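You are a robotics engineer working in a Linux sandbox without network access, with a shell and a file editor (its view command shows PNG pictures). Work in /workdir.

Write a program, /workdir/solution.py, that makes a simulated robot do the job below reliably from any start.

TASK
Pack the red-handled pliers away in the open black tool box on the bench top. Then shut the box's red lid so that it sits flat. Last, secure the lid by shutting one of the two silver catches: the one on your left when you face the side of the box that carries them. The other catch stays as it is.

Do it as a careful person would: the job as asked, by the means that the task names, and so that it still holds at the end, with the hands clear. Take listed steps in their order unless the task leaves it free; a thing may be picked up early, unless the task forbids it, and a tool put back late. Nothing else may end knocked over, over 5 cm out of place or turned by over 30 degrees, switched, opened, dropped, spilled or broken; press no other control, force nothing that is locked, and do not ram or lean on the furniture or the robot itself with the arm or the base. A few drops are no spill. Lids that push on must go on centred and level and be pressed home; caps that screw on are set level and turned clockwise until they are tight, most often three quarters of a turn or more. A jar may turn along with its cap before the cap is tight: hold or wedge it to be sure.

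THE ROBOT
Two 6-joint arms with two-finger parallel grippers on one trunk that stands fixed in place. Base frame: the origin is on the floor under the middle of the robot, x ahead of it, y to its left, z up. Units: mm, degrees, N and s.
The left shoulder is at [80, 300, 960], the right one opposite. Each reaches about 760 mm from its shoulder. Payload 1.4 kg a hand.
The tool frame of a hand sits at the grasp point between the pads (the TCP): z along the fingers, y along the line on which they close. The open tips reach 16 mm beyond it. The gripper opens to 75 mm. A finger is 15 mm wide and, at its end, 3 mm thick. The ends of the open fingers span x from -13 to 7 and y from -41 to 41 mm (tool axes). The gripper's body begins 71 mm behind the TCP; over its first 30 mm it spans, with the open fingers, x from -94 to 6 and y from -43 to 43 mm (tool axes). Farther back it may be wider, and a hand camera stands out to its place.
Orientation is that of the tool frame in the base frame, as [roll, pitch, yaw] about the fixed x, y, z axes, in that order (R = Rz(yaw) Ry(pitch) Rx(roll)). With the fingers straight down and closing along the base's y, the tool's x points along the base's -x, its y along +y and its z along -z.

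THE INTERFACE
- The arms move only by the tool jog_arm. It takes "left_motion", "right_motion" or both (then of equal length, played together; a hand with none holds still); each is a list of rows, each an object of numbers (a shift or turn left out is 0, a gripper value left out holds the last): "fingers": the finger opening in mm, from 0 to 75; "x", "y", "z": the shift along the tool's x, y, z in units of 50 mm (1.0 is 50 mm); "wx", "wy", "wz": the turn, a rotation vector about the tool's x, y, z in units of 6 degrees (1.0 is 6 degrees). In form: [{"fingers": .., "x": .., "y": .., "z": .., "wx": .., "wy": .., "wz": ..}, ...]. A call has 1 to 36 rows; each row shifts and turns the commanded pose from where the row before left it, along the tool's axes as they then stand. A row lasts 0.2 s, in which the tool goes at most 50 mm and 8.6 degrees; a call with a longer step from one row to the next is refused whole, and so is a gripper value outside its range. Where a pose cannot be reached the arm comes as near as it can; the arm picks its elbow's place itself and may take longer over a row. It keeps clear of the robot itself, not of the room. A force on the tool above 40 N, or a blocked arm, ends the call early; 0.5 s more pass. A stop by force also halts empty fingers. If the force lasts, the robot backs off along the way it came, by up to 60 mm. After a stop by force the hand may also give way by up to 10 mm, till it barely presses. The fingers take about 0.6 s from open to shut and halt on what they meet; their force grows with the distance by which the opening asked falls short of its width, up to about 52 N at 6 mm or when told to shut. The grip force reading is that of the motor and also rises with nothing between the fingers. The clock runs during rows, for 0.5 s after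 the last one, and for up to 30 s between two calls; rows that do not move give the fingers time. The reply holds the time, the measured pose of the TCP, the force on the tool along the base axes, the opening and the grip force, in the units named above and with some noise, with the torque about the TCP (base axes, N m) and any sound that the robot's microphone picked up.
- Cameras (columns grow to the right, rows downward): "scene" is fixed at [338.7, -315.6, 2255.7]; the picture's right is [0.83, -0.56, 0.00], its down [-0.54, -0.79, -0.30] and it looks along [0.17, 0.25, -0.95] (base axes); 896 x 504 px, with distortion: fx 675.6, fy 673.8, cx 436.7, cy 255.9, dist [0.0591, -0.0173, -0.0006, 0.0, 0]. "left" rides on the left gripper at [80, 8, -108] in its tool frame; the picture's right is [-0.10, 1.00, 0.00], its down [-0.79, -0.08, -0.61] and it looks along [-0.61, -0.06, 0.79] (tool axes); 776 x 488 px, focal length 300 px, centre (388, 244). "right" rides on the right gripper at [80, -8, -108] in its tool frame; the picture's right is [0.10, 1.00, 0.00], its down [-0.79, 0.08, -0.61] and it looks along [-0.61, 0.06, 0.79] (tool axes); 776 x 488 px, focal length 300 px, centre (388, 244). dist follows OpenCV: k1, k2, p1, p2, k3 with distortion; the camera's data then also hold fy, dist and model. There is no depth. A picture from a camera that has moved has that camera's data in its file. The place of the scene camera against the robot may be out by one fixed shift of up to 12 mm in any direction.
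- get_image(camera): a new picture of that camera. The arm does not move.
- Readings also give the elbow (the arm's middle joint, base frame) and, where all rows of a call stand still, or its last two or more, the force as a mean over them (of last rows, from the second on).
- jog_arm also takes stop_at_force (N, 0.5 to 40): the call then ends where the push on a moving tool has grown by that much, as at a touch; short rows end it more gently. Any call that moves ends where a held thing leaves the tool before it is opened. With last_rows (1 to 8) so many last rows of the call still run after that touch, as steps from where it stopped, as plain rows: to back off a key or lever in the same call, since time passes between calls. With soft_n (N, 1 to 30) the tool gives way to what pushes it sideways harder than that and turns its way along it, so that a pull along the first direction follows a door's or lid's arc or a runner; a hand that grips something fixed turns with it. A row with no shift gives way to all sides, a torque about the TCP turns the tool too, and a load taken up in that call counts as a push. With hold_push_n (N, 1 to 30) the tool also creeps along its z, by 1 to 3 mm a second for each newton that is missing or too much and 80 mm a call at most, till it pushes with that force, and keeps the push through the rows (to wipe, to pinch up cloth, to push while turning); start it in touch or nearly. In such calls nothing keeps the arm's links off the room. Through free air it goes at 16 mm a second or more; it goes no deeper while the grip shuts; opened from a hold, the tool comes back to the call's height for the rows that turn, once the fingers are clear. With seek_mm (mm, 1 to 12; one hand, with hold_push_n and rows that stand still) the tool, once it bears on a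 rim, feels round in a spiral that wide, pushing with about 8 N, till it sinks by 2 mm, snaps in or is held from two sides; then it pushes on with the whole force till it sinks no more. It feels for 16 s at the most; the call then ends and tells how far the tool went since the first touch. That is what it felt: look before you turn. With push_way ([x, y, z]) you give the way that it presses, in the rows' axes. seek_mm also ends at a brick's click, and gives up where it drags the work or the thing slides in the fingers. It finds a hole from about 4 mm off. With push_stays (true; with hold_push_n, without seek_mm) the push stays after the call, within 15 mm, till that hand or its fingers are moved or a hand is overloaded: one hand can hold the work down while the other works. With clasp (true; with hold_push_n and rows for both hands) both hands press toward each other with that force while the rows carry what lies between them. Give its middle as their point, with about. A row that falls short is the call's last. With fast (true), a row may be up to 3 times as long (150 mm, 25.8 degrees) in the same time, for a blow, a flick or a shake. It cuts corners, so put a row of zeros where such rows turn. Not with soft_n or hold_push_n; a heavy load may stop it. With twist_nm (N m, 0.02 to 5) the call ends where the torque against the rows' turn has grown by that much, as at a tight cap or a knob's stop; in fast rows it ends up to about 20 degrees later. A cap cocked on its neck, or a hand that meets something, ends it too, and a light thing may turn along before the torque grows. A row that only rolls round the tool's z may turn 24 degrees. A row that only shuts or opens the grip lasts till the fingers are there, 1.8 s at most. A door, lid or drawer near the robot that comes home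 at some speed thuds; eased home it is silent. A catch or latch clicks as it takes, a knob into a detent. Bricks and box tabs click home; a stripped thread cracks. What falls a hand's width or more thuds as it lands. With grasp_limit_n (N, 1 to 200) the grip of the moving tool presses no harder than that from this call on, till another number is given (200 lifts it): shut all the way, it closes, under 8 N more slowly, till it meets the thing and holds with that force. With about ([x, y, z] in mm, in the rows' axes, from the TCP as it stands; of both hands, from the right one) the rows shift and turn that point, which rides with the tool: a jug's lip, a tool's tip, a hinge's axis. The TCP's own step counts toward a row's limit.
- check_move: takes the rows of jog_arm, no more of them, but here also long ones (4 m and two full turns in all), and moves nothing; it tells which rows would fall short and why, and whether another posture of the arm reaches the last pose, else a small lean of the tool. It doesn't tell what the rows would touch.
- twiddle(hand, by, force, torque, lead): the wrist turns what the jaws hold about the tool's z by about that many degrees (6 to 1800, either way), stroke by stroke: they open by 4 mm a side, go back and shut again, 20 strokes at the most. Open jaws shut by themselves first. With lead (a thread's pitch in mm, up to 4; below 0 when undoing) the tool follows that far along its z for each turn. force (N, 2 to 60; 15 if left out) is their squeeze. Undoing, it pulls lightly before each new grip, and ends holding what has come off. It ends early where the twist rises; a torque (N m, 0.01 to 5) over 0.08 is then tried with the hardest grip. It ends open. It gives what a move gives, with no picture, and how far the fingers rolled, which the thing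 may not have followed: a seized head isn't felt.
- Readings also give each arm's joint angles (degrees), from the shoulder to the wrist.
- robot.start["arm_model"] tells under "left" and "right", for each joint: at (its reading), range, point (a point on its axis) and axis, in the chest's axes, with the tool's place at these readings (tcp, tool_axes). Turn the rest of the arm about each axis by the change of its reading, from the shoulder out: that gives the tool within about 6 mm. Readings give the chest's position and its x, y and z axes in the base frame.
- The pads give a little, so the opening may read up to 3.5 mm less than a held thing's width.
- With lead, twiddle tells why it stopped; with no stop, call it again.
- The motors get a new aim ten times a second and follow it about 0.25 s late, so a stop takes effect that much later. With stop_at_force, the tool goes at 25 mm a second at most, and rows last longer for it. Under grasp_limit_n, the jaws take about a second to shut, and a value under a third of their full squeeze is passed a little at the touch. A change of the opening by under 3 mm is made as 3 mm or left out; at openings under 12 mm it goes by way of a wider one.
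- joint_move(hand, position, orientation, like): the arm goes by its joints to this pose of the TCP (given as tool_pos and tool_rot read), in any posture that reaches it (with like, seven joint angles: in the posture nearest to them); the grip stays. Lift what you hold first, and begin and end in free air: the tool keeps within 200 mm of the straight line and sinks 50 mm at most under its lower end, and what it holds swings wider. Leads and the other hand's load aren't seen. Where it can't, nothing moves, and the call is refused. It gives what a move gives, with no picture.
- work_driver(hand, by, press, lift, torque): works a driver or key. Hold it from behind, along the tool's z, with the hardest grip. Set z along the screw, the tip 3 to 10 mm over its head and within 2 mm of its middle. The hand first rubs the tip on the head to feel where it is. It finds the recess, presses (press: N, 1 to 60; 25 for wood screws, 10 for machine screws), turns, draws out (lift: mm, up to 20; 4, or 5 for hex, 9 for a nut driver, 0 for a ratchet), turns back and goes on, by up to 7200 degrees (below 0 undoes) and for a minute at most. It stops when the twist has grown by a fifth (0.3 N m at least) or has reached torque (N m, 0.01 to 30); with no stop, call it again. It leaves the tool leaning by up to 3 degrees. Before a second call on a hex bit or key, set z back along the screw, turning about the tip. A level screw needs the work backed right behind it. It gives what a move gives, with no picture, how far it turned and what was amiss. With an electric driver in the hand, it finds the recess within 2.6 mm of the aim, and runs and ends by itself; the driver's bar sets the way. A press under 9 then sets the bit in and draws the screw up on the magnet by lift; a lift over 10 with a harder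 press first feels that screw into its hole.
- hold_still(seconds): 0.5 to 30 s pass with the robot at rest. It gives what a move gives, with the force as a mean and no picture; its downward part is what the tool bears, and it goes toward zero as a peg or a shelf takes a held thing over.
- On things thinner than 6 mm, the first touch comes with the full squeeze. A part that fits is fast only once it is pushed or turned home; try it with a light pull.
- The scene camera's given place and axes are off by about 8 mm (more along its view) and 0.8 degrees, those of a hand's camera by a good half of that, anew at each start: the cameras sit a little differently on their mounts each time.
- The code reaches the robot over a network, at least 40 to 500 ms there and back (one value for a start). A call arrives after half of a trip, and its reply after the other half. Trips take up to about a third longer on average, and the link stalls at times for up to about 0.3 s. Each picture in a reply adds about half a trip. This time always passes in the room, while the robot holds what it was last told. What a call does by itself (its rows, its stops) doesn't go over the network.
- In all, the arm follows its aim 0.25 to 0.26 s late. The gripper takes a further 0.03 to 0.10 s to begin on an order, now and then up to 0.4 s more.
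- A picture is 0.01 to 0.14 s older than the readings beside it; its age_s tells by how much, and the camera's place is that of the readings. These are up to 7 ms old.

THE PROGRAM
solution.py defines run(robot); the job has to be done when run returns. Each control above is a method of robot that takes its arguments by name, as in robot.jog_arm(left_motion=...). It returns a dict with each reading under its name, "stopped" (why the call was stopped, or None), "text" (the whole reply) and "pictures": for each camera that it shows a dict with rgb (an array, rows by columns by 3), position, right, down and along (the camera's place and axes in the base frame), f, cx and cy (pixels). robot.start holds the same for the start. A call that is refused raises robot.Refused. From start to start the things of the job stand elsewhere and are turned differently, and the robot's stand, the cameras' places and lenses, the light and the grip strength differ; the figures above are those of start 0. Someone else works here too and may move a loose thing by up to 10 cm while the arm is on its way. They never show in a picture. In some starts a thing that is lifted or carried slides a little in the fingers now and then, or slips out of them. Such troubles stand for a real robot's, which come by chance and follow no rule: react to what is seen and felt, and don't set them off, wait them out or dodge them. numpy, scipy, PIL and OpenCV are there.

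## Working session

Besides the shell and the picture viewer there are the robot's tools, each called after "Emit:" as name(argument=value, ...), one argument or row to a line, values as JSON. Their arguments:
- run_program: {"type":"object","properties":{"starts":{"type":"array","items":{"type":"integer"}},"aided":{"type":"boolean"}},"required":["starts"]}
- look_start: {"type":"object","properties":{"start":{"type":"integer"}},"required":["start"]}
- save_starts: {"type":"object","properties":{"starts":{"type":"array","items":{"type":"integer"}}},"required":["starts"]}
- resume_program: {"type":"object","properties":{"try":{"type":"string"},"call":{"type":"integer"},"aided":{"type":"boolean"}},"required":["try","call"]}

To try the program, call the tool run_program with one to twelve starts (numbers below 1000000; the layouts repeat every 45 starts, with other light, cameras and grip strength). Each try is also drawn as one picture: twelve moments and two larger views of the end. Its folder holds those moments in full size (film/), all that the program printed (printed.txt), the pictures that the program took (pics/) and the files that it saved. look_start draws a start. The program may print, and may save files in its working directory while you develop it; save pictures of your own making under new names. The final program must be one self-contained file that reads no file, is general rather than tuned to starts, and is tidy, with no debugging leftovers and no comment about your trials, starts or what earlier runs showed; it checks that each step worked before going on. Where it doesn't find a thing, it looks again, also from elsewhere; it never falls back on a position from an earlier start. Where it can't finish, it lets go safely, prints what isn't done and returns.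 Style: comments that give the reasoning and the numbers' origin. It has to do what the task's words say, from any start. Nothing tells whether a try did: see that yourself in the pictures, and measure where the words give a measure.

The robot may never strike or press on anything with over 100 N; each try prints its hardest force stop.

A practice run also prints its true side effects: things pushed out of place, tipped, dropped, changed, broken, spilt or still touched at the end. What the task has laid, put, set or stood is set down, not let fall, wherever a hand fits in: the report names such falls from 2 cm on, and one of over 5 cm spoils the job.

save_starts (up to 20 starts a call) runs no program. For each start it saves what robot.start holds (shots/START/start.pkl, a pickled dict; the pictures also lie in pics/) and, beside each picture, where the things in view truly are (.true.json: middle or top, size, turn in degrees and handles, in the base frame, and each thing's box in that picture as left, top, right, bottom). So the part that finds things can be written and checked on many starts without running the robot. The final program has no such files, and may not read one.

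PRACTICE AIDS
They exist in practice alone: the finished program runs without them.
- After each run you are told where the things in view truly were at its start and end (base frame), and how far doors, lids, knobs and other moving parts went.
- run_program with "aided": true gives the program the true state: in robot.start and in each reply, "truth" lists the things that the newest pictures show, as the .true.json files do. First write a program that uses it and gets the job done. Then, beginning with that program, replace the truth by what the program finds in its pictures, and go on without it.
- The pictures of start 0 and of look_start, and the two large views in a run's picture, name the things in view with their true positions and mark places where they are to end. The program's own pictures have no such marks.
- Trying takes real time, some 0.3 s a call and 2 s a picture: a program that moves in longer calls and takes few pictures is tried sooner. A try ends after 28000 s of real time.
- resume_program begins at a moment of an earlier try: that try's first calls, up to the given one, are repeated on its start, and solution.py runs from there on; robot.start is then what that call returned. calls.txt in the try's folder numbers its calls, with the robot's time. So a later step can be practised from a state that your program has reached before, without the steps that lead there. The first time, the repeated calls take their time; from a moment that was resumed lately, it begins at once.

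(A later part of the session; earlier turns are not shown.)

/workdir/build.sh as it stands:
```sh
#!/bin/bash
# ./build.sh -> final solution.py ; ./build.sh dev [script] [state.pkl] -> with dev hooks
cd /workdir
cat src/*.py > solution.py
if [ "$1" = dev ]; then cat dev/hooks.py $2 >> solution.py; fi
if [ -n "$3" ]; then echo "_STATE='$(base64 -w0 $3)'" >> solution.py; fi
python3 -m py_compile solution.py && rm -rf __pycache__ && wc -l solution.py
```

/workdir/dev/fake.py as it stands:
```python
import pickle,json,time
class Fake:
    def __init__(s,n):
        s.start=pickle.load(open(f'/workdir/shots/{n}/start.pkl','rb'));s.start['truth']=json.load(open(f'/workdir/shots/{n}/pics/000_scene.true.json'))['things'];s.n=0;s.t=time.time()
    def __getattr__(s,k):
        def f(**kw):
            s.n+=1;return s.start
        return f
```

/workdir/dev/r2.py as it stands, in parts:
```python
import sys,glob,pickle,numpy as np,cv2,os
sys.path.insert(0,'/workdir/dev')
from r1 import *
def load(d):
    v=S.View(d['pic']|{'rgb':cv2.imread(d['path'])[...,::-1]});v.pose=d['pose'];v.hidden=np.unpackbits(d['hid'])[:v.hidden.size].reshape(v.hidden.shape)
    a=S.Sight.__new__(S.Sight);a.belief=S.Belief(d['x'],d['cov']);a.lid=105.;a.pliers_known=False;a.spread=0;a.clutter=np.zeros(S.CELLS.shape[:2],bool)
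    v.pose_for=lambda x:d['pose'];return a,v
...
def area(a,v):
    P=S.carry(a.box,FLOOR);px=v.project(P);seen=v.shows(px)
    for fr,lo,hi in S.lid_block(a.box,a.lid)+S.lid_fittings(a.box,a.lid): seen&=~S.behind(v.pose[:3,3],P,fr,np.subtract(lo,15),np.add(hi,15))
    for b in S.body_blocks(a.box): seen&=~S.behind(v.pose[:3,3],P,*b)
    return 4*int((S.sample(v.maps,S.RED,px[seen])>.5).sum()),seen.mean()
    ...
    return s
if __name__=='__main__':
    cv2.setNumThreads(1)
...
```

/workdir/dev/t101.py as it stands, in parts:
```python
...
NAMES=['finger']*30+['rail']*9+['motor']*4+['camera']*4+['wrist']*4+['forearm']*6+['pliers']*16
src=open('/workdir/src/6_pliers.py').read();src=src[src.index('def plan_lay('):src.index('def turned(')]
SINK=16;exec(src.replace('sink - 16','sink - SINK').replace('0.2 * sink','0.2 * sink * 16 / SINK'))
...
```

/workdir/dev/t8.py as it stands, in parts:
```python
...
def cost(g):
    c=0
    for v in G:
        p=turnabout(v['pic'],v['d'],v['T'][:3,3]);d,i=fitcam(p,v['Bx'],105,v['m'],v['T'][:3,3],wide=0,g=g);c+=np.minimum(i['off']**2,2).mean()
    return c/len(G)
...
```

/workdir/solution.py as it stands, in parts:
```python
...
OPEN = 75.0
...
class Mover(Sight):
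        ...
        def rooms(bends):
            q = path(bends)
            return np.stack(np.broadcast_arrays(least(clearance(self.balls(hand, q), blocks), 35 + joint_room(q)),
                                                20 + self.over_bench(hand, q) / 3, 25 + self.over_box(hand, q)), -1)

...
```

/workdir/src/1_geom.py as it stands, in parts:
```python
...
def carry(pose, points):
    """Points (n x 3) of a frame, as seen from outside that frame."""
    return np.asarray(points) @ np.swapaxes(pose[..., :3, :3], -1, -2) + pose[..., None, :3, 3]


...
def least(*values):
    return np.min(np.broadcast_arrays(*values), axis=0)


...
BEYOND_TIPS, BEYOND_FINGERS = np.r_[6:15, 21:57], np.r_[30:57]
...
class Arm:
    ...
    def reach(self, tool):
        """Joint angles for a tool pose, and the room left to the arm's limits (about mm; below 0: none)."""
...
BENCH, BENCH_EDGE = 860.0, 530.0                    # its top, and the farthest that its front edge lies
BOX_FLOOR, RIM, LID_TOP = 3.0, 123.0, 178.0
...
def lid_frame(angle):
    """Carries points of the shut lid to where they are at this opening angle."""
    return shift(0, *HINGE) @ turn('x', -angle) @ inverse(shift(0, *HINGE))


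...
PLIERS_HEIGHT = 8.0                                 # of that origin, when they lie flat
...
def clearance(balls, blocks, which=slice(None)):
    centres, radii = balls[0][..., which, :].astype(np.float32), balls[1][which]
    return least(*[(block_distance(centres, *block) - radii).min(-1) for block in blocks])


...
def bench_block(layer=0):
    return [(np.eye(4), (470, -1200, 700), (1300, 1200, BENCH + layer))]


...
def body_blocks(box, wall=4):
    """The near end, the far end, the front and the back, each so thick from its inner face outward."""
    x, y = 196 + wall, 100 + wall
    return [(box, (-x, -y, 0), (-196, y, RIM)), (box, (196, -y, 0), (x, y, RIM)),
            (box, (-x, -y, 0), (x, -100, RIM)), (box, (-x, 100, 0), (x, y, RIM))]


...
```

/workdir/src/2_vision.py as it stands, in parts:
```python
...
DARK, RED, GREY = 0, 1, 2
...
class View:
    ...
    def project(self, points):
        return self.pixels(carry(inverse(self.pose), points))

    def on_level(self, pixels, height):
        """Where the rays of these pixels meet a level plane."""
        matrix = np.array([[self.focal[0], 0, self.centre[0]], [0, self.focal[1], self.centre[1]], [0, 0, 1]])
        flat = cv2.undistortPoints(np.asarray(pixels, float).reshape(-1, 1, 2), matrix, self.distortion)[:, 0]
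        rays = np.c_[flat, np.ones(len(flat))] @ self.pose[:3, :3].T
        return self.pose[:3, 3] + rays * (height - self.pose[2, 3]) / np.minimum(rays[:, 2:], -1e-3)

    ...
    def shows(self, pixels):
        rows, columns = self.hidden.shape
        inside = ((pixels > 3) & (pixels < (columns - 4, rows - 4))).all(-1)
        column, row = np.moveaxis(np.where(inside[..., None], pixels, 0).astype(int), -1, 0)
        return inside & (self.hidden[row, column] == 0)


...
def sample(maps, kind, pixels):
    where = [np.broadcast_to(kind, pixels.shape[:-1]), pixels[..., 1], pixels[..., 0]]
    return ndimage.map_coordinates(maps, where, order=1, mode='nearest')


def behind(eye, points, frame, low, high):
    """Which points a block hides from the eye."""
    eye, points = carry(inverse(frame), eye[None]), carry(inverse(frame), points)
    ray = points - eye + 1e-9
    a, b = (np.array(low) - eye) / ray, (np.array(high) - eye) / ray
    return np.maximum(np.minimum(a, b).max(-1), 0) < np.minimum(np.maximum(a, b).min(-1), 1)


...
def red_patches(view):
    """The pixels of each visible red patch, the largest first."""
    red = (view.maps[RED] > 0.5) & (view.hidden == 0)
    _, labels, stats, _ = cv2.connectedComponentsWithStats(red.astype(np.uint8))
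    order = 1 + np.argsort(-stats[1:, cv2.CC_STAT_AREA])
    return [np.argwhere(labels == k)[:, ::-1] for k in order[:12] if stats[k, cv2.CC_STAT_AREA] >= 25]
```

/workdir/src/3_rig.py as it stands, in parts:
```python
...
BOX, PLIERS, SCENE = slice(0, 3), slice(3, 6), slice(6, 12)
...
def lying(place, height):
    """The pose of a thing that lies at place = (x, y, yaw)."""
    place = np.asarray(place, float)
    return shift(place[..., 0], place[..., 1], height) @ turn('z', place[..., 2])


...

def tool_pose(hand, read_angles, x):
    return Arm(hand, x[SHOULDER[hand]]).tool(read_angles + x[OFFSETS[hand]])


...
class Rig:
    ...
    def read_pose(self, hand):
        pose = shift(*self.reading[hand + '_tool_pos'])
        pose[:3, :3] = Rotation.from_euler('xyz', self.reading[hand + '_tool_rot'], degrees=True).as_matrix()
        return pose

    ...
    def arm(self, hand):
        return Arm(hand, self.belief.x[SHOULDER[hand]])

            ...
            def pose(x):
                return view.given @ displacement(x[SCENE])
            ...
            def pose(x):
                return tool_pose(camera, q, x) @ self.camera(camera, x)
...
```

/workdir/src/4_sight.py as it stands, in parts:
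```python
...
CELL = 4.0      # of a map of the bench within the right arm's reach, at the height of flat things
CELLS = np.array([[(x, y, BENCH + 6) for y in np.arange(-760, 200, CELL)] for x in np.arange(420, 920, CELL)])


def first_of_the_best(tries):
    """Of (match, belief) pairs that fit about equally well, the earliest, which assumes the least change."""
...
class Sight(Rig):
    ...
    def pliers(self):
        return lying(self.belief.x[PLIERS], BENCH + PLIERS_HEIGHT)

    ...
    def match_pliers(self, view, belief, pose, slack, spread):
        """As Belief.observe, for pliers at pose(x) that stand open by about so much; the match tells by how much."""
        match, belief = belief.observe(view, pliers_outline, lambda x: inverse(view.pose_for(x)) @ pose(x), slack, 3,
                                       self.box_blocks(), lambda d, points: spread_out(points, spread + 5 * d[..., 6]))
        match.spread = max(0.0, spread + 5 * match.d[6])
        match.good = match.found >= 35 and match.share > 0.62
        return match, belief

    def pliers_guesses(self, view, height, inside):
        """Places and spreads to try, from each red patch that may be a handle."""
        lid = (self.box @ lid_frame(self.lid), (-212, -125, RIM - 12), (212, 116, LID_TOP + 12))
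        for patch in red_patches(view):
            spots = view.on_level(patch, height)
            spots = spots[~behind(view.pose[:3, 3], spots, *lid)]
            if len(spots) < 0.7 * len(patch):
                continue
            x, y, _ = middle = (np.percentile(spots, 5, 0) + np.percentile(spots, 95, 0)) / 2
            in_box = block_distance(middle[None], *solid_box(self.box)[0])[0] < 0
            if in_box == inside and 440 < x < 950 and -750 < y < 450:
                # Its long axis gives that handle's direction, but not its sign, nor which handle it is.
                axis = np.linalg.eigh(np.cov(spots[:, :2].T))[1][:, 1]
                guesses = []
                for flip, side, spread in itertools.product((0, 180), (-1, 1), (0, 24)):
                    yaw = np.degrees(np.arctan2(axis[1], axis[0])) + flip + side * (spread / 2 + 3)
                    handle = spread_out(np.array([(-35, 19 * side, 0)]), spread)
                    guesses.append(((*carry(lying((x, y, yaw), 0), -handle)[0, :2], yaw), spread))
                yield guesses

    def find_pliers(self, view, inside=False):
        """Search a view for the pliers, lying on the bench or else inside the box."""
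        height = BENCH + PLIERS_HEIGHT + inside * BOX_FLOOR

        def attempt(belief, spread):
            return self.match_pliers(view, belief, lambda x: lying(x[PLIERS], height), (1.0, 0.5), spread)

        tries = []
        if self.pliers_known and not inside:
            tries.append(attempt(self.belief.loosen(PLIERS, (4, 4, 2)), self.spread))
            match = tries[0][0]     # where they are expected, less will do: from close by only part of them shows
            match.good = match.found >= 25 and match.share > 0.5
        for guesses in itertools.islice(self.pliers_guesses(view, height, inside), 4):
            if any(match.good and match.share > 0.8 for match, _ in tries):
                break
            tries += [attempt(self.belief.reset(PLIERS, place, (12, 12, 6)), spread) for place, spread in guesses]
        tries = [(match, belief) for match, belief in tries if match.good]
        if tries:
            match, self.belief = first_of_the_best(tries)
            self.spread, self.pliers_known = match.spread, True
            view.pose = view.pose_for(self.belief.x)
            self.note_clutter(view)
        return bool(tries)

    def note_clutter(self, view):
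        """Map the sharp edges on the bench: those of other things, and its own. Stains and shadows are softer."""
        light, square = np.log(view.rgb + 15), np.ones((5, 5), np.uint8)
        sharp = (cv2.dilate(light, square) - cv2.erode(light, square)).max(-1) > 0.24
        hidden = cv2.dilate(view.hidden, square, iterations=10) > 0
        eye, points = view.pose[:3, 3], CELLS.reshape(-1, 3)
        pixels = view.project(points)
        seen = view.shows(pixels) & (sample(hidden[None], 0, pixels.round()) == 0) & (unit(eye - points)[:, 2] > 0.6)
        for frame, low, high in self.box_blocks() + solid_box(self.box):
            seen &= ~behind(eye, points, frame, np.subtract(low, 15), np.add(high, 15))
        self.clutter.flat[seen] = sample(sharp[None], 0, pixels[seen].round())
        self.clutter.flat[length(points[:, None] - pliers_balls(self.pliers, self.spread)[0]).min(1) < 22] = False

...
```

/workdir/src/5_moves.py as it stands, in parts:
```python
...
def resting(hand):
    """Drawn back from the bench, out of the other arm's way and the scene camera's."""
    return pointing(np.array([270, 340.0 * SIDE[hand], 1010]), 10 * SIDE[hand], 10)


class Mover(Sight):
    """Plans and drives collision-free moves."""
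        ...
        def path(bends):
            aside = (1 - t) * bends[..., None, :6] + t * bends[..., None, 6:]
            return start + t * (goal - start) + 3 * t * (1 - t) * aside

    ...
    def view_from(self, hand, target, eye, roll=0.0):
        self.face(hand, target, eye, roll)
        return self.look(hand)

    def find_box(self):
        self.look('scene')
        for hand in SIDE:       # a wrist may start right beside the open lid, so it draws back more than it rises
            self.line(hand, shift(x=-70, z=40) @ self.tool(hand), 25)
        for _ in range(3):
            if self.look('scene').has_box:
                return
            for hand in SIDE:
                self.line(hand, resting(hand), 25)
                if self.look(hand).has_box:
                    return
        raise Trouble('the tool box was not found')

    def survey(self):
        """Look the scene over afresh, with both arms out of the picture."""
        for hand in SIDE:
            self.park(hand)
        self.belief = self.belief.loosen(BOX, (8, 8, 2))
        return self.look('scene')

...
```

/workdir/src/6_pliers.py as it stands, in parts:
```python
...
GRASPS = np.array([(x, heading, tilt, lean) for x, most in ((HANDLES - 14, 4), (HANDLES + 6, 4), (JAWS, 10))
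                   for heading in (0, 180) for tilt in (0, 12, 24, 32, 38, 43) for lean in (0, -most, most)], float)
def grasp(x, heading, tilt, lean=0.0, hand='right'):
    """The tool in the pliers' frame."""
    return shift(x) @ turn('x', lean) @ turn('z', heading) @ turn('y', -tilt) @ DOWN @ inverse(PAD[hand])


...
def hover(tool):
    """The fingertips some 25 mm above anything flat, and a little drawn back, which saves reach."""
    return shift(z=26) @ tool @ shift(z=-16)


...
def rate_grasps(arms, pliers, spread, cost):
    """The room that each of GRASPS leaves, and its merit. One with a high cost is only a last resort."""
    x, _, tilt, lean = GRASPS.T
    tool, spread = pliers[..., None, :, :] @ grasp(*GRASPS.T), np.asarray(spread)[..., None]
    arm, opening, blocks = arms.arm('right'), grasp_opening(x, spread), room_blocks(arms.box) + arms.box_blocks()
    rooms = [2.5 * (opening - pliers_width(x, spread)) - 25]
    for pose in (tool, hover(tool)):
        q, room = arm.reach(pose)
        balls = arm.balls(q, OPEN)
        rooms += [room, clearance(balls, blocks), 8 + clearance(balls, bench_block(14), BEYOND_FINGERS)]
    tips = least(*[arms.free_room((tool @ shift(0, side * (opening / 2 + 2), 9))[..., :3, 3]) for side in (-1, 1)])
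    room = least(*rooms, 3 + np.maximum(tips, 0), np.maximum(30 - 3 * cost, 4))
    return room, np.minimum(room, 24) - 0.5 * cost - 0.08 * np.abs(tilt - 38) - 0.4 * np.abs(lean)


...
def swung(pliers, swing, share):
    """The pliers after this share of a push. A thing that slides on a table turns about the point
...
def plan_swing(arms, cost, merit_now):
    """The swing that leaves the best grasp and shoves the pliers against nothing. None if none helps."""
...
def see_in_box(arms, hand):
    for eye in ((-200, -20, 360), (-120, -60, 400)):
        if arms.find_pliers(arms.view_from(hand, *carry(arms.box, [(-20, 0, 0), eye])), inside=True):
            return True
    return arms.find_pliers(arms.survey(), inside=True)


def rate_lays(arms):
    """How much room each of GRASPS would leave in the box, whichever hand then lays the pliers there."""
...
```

```bash
cd /workdir && python3 - <<'EOF'
import re
p='src/4_sight.py';s=open(p).read()
def rep(s,a,b):
    assert s.count(a)==1,(a,s.count(a));return s.replace(a,b)
s=rep(s,'''    def pliers_guesses(self, view, height, inside):
        """Places and spreads to try, from each red patch that may be a handle."""
        lid = (self.box @ lid_frame(self.lid), (-212, -125, RIM - 12), (212, 116, LID_TOP + 12))
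        for patch in red_patches(view):
            spots = view.on_level(patch, height)
            spots = spots[~behind(view.pose[:3, 3], spots, *lid)]
''','''    def behind_lid(self, view, points):
        """Which points the lid may hide, with 12 mm to spare: its red is that of the handles."""
        lid = (self.box @ lid_frame(self.lid), (-212, -132, RIM - 12), (212, 116, LID_TOP + 12))
        return behind(view.pose[:3, 3], points, *lid)

    def pliers_guesses(self, view):
        """Places and spreads to try, from each red patch on the bench that may be a handle."""
        for patch in red_patches(view):
            spots = view.on_level(patch, BENCH + PLIERS_HEIGHT)
            spots = spots[~self.behind_lid(view, spots)]
''')
s=rep(s,"if in_box == inside and 440","if not in_box and 440")
s=rep(s,'''    def find_pliers(self, view, inside=False):
        """Search a view for the pliers, lying on the bench or else inside the box."""
        height = BENCH + PLIERS_HEIGHT + inside * BOX_FLOOR

        def attempt(belief, spread):
            return self.match_pliers(view, belief, lambda x: lying(x[PLIERS], height), (1.0, 0.5), spread)

        tries = []
        if self.pliers_known and not inside:
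''','''    def find_pliers(self, view):
        """Search a view for the pliers, lying on the bench."""
        def attempt(belief, spread):
            return self.match_pliers(view, belief, pliers_pose, (1.0, 0.5), spread)

        tries = []
        if self.pliers_known:
''')
s=rep(s,"self.pliers_guesses(view, height, inside), 4)","self.pliers_guesses(view), 4)")
s=rep(s,"return lying(self.belief.x[PLIERS], BENCH + PLIERS_HEIGHT)","return pliers_pose(self.belief.x)")
s=rep(s,'''    def note_clutter(self, view):''','''    def shows_packed(self, view):
        """Whether a view shows the pliers on the box's floor, where nothing else is red.

        Against the black their red bleeds outward and spoils the outline, so this goes by its area.
        The handles cover 2500 mm^2; half may be hidden, and the bleeding may double it."""
        points = carry(self.box, FLOOR_CELLS)
        pixels = view.project(points)
        seen = view.shows(pixels) & ~self.behind_lid(view, points)
        for wall in body_blocks(self.box):
            seen &= ~behind(view.pose[:3, 3], points, *wall)
        return view.has_box and 1250 < CELL ** 2 * (sample(view.maps, RED, pixels[seen]) > 0.5).sum() < 6000

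    def note_clutter(self, view):''')
s=rep(s,'''for x in np.arange(420, 920, CELL)])
''','''for x in np.arange(420, 920, CELL)])
FLOOR_CELLS = np.array([(x, y, BOX_FLOOR + PLIERS_HEIGHT)       # the same for the inside of the box, in its frame
                        for x in np.arange(-194, 196, CELL) for y in np.arange(-98, 100, CELL)])
''')
open(p,'w').write(s)
p='src/3_rig.py';s=open(p).read()
s=rep(s,'''def tool_pose(hand, read_angles, x):''','''def pliers_pose(x):
    return lying(x[PLIERS], BENCH + PLIERS_HEIGHT)


def tool_pose(hand, read_angles, x):''')
open(p,'w').write(s)
p='src/6_pliers.py';s=open(p).read()
s=rep(s,"if arms.find_pliers(arms.view_from(hand, *carry(arms.box, [(-20, 0, 0), eye])), inside=True):","if arms.shows_packed(arms.view_from(hand, *carry(arms.box, [(-20, 0, 0), eye]))):")
s=rep(s,"return arms.find_pliers(arms.survey(), inside=True)","return arms.shows_packed(arms.survey())")
open(p,'w').write(s)
EOF
grep -n "inside" src/*.py; cat src/*.py > /tmp/new.py
cat > dev/r3.py <<'EOF'
import sys,glob,pickle,numpy as np,cv2,os
sys.path.insert(0,'/workdir/dev');sys.path.insert(0,'/tmp')
import r2,new
r2.S=new
for f in sorted(glob.glob('/tmp/rp_*.pkl')):
    s=''
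    for d in pickle.load(open(f,'rb')):
        a,v=r2.load(d);v.has_box=d['has'];s+=d['cam'][0].upper() if a.shows_packed(v) else '.'
    print(os.path.basename(f)[3:-4],s)
EOF
python3 dev/r3.py
cat > dev/r4.py <<'EOF'
import sys,glob,json,pickle,numpy as np
sys.path.insert(0,'/tmp');sys.path.insert(0,'/workdir/dev')
import importlib.util
from multiprocessing import Pool
from fake import Fake
src=open('/tmp/new.py').read()
old="rooms += [room, clearance(balls, blocks), 8 + clearance(balls, bench_block(14), BEYOND_FINGERS)]"
assert old in src
import types
M={}
for k,t in (('old',src),('new',src.replace(old,old.replace('[room,','[least(room, 1.2 + 0.6 * room),')))):
    m=types.ModuleType(k);exec(t,m.__dict__);M[k]=m
def go(n):
    f=Fake(n);T={t['name']:t for t in f.start['truth']}
    if 'pliers' not in T: return f'{n} no truth'
    box=T.get('tool box') or [t for t in f.start['truth'] if t['name'].startswith('tool box')][0];out=f'{n}';cost=None
    for k,S in M.items():
        a=S.Mover(f);c=box.get('centre') or box.get('top');a.belief.x[S.BOX]=(c[0],c[1],box['yaw']);p=T['pliers'];a.belief.x[S.PLIERS]=(*p['centre'][:2],p['yaw'])
        for h in S.SIDE:
            R=S.resting(h);a.reading[h+'_tool_pos']=R[:3,3];a.reading[h+'_tool_rot']=S.Rotation.from_matrix(R[:3,:3]).as_euler('xyz',degrees=True)
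        if cost is None: r=S.rate_lays(a);cost=r.max()-r
        for i in range(8):
            room,merit=S.rate_grasps(a,a.pliers,0.,cost);sw=S.plan_swing(a,cost,merit.max()) if room.max()<12 else None
            if not sw: break
            P=S.swung(a.pliers,sw[0],1);a.belief.x[S.PLIERS]=(*P[:2,3],np.degrees(np.arctan2(P[1,0],P[0,0])))
        g=S.GRASPS[merit.argmax()];t=a.pliers@S.grasp(*g);re=min(a.arm('right').reach(x)[1] for x in (t,S.hover(t)))
        out+=f' | {k}: swings {i} reach {re:5.1f} room {room[merit.argmax()]:4.1f} cost {cost[merit.argmax()]:4.1f} {g}'
    return out
if __name__=='__main__':
    with Pool() as p:
        for s in p.imap(go,[n for n in range(44) if glob.glob(f'/workdir/shots/{n}/start.pkl')]): print(s,flush=True)
EOF
export OMP_NUM_THREADS=1 OPENBLAS_NUM_THREADS=1; time timeout 480 python3 dev/r4.py
```

```text
src/2_vision.py:66:        inside = ((pixels > 3) & (pixels < (columns - 4, rows - 4))).all(-1)
src/2_vision.py:67:        column, row = np.moveaxis(np.where(inside[..., None], pixels, 0).astype(int), -1, 0)
src/2_vision.py:68:        return inside & (self.hidden[row, column] == 0)
src/2_vision.py:200:        """Coarse: the most contrast between so many mm inside the outline and as far outside."""
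src/4_sight.py:7:FLOOR_CELLS = np.array([(x, y, BOX_FLOOR + PLIERS_HEIGHT)       # the same for the inside of the box, in its frame
082_start2025 ...............RLL.S
082_start2026 ..................LLL.
082_start2027 .....................RRSLL.
082_start2028 ................LLL.
082_start2029 ...............RLL.
082_start2030 ................LLL.
082_start2031 ....................SLLSLL.S
082_start2032 .................SLLL.
082_start2033 .................LLL..
082_start2034 ...............RLL.
082_start2048 .............RRSLL.
082_start2049 ..............RLL.
083_start2050 ................RLL.
083_start2052 .........................LL.
083_start2053 .............RRSLL.
083_start2054 ....................LLSLL.
083_start2056 ................RLL.
083_start2057 ................LLL.
083_start2058 .................LLL.
083_start2060 ..............RLL.S
083_start2061 .............R...
083_start2062 ................LLL.
083_start2063 ..................LLL.
083_start2064 ................LLL.S
088_start2035 .................LLL.
088_start2036 .................LLL.
088_start2037 ................LLL.S
088_start2038 ..................LLL.S
088_start2039 .................LLL.
088_start2040 .............RLL..
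088_start2041 .............RRS.S..RRRSS.S...RRSS.S..RRRSS.S..RRRSS
088_start2042 ..................LLL.
088_start2043 ....................LLL.
088_start2044 .................LLL.
088_start2045 .............RLL.
088_start2046 ...................SLLSLL.
0 | old: swings 1 reach 110.5 room 25.0 cost  0.0 [ 49. 180.  38.   0.] | new: swings 1 reach 110.5 room 25.0 cost  0.0 [ 49. 180.  38.   0.]
1 | old: swings 1 reach  77.0 room 27.8 cost  0.0 [-46.   0.  38.   0.] | new: swings 1 reach  77.0 room 27.8 cost  0.0 [-46.   0.  38.   0.]
2 | old: swings 1 reach 143.4 room 27.8 cost  0.0 [-46.   0.  38.   0.] | new: swings 1 reach 143.4 room 27.8 cost  0.0 [-46.   0.  38.   0.]
3 | old: swings 0 reach 162.0 room 27.8 cost  0.0 [-46.   0.  38.   0.] | new: swings 0 reach 162.0 room 27.8 cost  0.0 [-46.   0.  38.   0.]
4 | old: swings 1 reach  37.1 room 27.8 cost  0.0 [-46.   0.  38.   0.] | new: swings 1 reach  37.1 room 23.5 cost  0.0 [-46.   0.  38.   0.]
5 | old: swings 0 reach  88.9 room 27.8 cost  0.0 [-46.   0.  38.   0.] | new: swings 0 reach  88.9 room 27.8 cost  0.0 [-46.   0.  38.   0.]
6 | old: swings 1 reach  50.0 room 28.3 cost  0.0 [49.  0. 38.  0.] | new: swings 1 reach  50.0 room 28.3 cost  0.0 [49.  0. 38.  0.]
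7 | old: swings 1 reach  24.5 room 24.5 cost  0.0 [ 49. 180.  38.   0.] | new: swings 1 reach  56.3 room 26.3 cost  0.0 [ 49. 180.  38. -10.]
8 | old: swings 1 reach  72.7 room 29.0 cost  0.0 [ 49. 180.  38.  10.] | new: swings 1 reach  72.7 room 29.0 cost  0.0 [ 49. 180.  38.  10.]
9 | old: swings 0 reach  49.0 room 27.8 cost  0.0 [-46. 180.  38.   4.] | new: swings 0 reach  49.0 room 27.8 cost  0.0 [-46. 180.  38.   4.]
10 | old: swings 1 reach  84.8 room 27.8 cost  0.0 [-46.   0.  38.   0.] | new: swings 1 reach  84.8 room 27.8 cost  0.0 [-46.   0.  38.   0.]
11 | old: swings 0 reach  91.7 room 14.8 cost  0.0 [49.  0. 38. 10.] | new: swings 0 reach  91.7 room 14.8 cost  0.0 [49.  0. 38. 10.]
12 | old: swings 0 reach  48.0 room 24.4 cost  0.0 [-26.   0.  32.   4.] | new: swings 0 reach  48.0 room 24.4 cost  0.0 [-26.   0.  32.   4.]
13 | old: swings 0 reach 152.0 room 28.3 cost  0.0 [ 49. 180.  38.   0.] | new: swings 0 reach 152.0 room 28.3 cost  0.0 [ 49. 180.  38.   0.]
14 | old: swings 0 reach  32.6 room 27.3 cost  0.0 [-26.   0.  38.   0.] | new: swings 0 reach  61.3 room 27.7 cost  0.0 [-26.   0.  38.   4.]
15 | old: swings 0 reach 122.7 room 16.3 cost  0.0 [ 49. 180.  43.  10.] | new: swings 0 reach 122.7 room 16.3 cost  0.0 [ 49. 180.  43.  10.]
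16 | old: swings 0 reach 193.5 room 27.8 cost  0.0 [-46.   0.  38.   0.] | new: swings 0 reach 193.5 room 27.8 cost  0.0 [-46.   0.  38.   0.]
17 | old: swings 1 reach  26.6 room 26.6 cost  0.0 [-46.   0.  38.   0.] | new: swings 1 reach  49.0 room 27.8 cost  0.0 [-46.   0.  38.   0.]
18 | old: swings 1 reach  50.5 room 27.8 cost  0.0 [-46.   0.  38.   0.] | new: swings 1 reach  50.5 room 27.8 cost  0.0 [-46.   0.  38.   0.]
19 | old: swings 1 reach  28.5 room 28.3 cost  0.0 [ 49. 180.  38.   0.] | new: swings 1 reach  36.3 room 15.4 cost  0.0 [ 49. 180.  43.   0.]
20 | old: swings 0 reach 146.6 room 27.5 cost  0.0 [-46.   0.  38.   4.] | new: swings 0 reach 146.6 room 27.5 cost  0.0 [-46.   0.  38.   4.]
21 | old: swings 0 reach 125.7 room 19.9 cost  3.4 [ 49. 180.  38.  10.] | new: swings 0 reach 125.7 room 19.9 cost  3.4 [ 49. 180.  38.  10.]
22 | old: swings 0 reach 131.2 room 29.0 cost  0.0 [ 49. 180.  38.  10.] | new: swings 0 reach 131.2 room 29.0 cost  0.0 [ 49. 180.  38.  10.]
23 | old: swings 0 reach  97.2 room 13.5 cost  0.0 [ 49. 180.  43. -10.] | new: swings 0 reach  97.2 room 13.5 cost  0.0 [ 49. 180.  43. -10.]
24 | old: swings 1 reach  85.1 room 26.3 cost  0.0 [ 49. 180.  38. -10.] | new: swings 1 reach  85.1 room 26.3 cost  0.0 [ 49. 180.  38. -10.]
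25 | old: swings 0 reach  82.4 room 25.0 cost  0.0 [ 49. 180.  38. -10.] | new: swings 0 reach  82.4 room 25.0 cost  0.0 [ 49. 180.  38. -10.]
26 | old: swings 0 reach 124.5 room 27.8 cost  0.0 [-46.   0.  38.   0.] | new: swings 0 reach 124.5 room 27.8 cost  0.0 [-46.   0.  38.   0.]
27 | old: swings 1 reach 114.8 room 27.8 cost  0.0 [-46.   0.  38.   0.] | new: swings 1 reach 114.8 room 27.8 cost  0.0 [-46.   0.  38.   0.]
28 | old: swings 0 reach 114.3 room 18.0 cost  4.0 [-46.   0.  38.   0.] | new: swings 0 reach 114.3 room 18.0 cost  4.0 [-46.   0.  38.   0.]
29 | old: swings 1 reach  42.7 room 27.8 cost  0.0 [-46.   0.  38.   0.] | new: swings 1 reach  42.7 room 26.8 cost  0.0 [-46.   0.  38.   0.]
30 | old: swings 0 reach  64.4 room 27.8 cost  0.0 [-46. 180.  38.   0.] | new: swings 0 reach  64.4 room 27.8 cost  0.0 [-46. 180.  38.   0.]
31 | old: swings 0 reach 120.3 room 26.7 cost  1.1 [-46. 180.  38.   0.] | new: swings 0 reach 120.3 room 26.7 cost  1.1 [-46. 180.  38.   0.]
32 | old: swings 0 reach  59.4 room 27.8 cost  0.0 [-46.   0.  38.   0.] | new: swings 0 reach  59.4 room 27.8 cost  0.0 [-46.   0.  38.   0.]
33 | old: swings 1 reach  23.9 room 23.9 cost  0.0 [-46.   0.  38.   0.] | new: swings 1 reach  90.6 room 27.8 cost  0.0 [-46.   0.  38.   0.]
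34 | old: swings 0 reach  72.4 room 29.0 cost  0.0 [ 49. 180.  38.  10.] | new: swings 0 reach  72.4 room 29.0 cost  0.0 [ 49. 180.  38.  10.]
35 | old: swings 1 reach  56.9 room 27.8 cost  0.0 [-46.   0.  38.   0.] | new: swings 1 reach  56.9 room 27.8 cost  0.0 [-46.   0.  38.   0.]
36 | old: swings 0 reach  81.8 room 12.5 cost  0.0 [49.  0. 24. 10.] | new: swings 0 reach  81.8 room 12.5 cost  0.0 [49.  0. 24. 10.]
37 | old: swings 0 reach  68.4 room 26.3 cost  0.0 [ 49. 180.  38. -10.] | new: swings 0 reach  68.4 room 26.3 cost  0.0 [ 49. 180.  38. -10.]
38 | old: swings 1 reach 106.9 room 28.3 cost  0.0 [ 49. 180.  38.   0.] | new: swings 1 reach 106.9 room 28.3 cost  0.0 [ 49. 180.  38.   0.]
39 | old: swings 0 reach 120.6 room 27.8 cost  0.0 [-46.   0.  38.   0.] | new: swings 0 reach 120.6 room 27.8 cost  0.0 [-46.   0.  38.   0.]
real	2m23.114s
user	4m35.055s
sys	0m5.235s
```

```bash
cd /workdir && python3 - <<'EOF'
p='src/6_pliers.py';s=open(p).read()
a='''        q, room = arm.reach(pose)
        balls = arm.balls(q, OPEN)
        rooms += [room, clearance(balls, blocks), 8 + clearance(balls, bench_block(14), BEYOND_FINGERS)]
'''
b='''        q, reach = arm.reach(pose)
        balls = arm.balls(q, OPEN)
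        rooms += [reach, clearance(balls, blocks), 8 + clearance(balls, bench_block(14), BEYOND_FINGERS)]
        rooms.append(3 + 0.6 * (reach - 3))     # some is held back: the last look may find them a few mm farther off
'''
assert s.count(a)==1;open(p,'w').write(s.replace(a,b))
EOF
./build.sh && awk 'length>120' solution.py; python3 -m pyflakes solution.py 2>/dev/null; md5sum solution.py; cp solution.py old/final_089.py; cp -r src old/src_089; diff old/final_082.py solution.py
```

```text
1905 solution.py
e1688d94f6c6a89df7d53eb5fed2b774  solution.py
594a595,598
> def pliers_pose(x):
>     return lying(x[PLIERS], BENCH + PLIERS_HEIGHT)
> 
> 
827a832,833
> FLOOR_CELLS = np.array([(x, y, BOX_FLOOR + PLIERS_HEIGHT)       # the same for the inside of the box, in its frame
>                         for x in np.arange(-194, 196, CELL) for y in np.arange(-98, 100, CELL)])
851c857
<         return lying(self.belief.x[PLIERS], BENCH + PLIERS_HEIGHT)
---
>         return pliers_pose(self.belief.x)
913,915c919,925
<     def pliers_guesses(self, view, height, inside):
<         """Places and spreads to try, from each red patch that may be a handle."""
<         lid = (self.box @ lid_frame(self.lid), (-212, -125, RIM - 12), (212, 116, LID_TOP + 12))
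---
>     def behind_lid(self, view, points):
>         """Which points the lid may hide, with 12 mm to spare: its red is that of the handles."""
>         lid = (self.box @ lid_frame(self.lid), (-212, -132, RIM - 12), (212, 116, LID_TOP + 12))
>         return behind(view.pose[:3, 3], points, *lid)
> 
>     def pliers_guesses(self, view):
>         """Places and spreads to try, from each red patch on the bench that may be a handle."""
917,918c927,928
<             spots = view.on_level(patch, height)
<             spots = spots[~behind(view.pose[:3, 3], spots, *lid)]
---
>             spots = view.on_level(patch, BENCH + PLIERS_HEIGHT)
>             spots = spots[~self.behind_lid(view, spots)]
923c933
<             if in_box == inside and 440 < x < 950 and -750 < y < 450:
---
>             if not in_box and 440 < x < 950 and -750 < y < 450:
933,936c943,944
<     def find_pliers(self, view, inside=False):
<         """Search a view for the pliers, lying on the bench or else inside the box."""
<         height = BENCH + PLIERS_HEIGHT + inside * BOX_FLOOR
< 
---
>     def find_pliers(self, view):
>         """Search a view for the pliers, lying on the bench."""
938c946
<             return self.match_pliers(view, belief, lambda x: lying(x[PLIERS], height), (1.0, 0.5), spread)
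---
>             return self.match_pliers(view, belief, pliers_pose, (1.0, 0.5), spread)
941c949
<         if self.pliers_known and not inside:
---
>         if self.pliers_known:
945c953
<         for guesses in itertools.islice(self.pliers_guesses(view, height, inside), 4):
---
>         for guesses in itertools.islice(self.pliers_guesses(view), 4):
956a965,976
>     def shows_packed(self, view):
>         """Whether a view shows the pliers on the box's floor, where nothing else is red.
> 
>         Against the black their red bleeds outward and spoils the outline, so this goes by its area.
>         The handles cover 2500 mm^2; half may be hidden, and the bleeding may double it."""
>         points = carry(self.box, FLOOR_CELLS)
>         pixels = view.project(points)
>         seen = view.shows(pixels) & ~self.behind_lid(view, points)
>         for wall in body_blocks(self.box):
>             seen &= ~behind(view.pose[:3, 3], points, *wall)
>         return view.has_box and 1250 < CELL ** 2 * (sample(view.maps, RED, pixels[seen]) > 0.5).sum() < 6000
> 
1174c1194
<         q, room = arm.reach(pose)
---
>         q, reach = arm.reach(pose)
1176c1196,1197
<         rooms += [room, clearance(balls, blocks), 8 + clearance(balls, bench_block(14), BEYOND_FINGERS)]
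---
>         rooms += [reach, clearance(balls, blocks), 8 + clearance(balls, bench_block(14), BEYOND_FINGERS)]
>         rooms.append(3 + 0.6 * (reach - 3))     # some is held back: the last look may find them a few mm farther off
1558c1579
<         if arms.find_pliers(arms.view_from(hand, *carry(arms.box, [(-20, 0, 0), eye])), inside=True):
---
>         if arms.shows_packed(arms.view_from(hand, *carry(arms.box, [(-20, 0, 0), eye]))):
1560c1581
<     return arms.find_pliers(arms.survey(), inside=True)
---
>     return arms.shows_packed(arms.survey())
```

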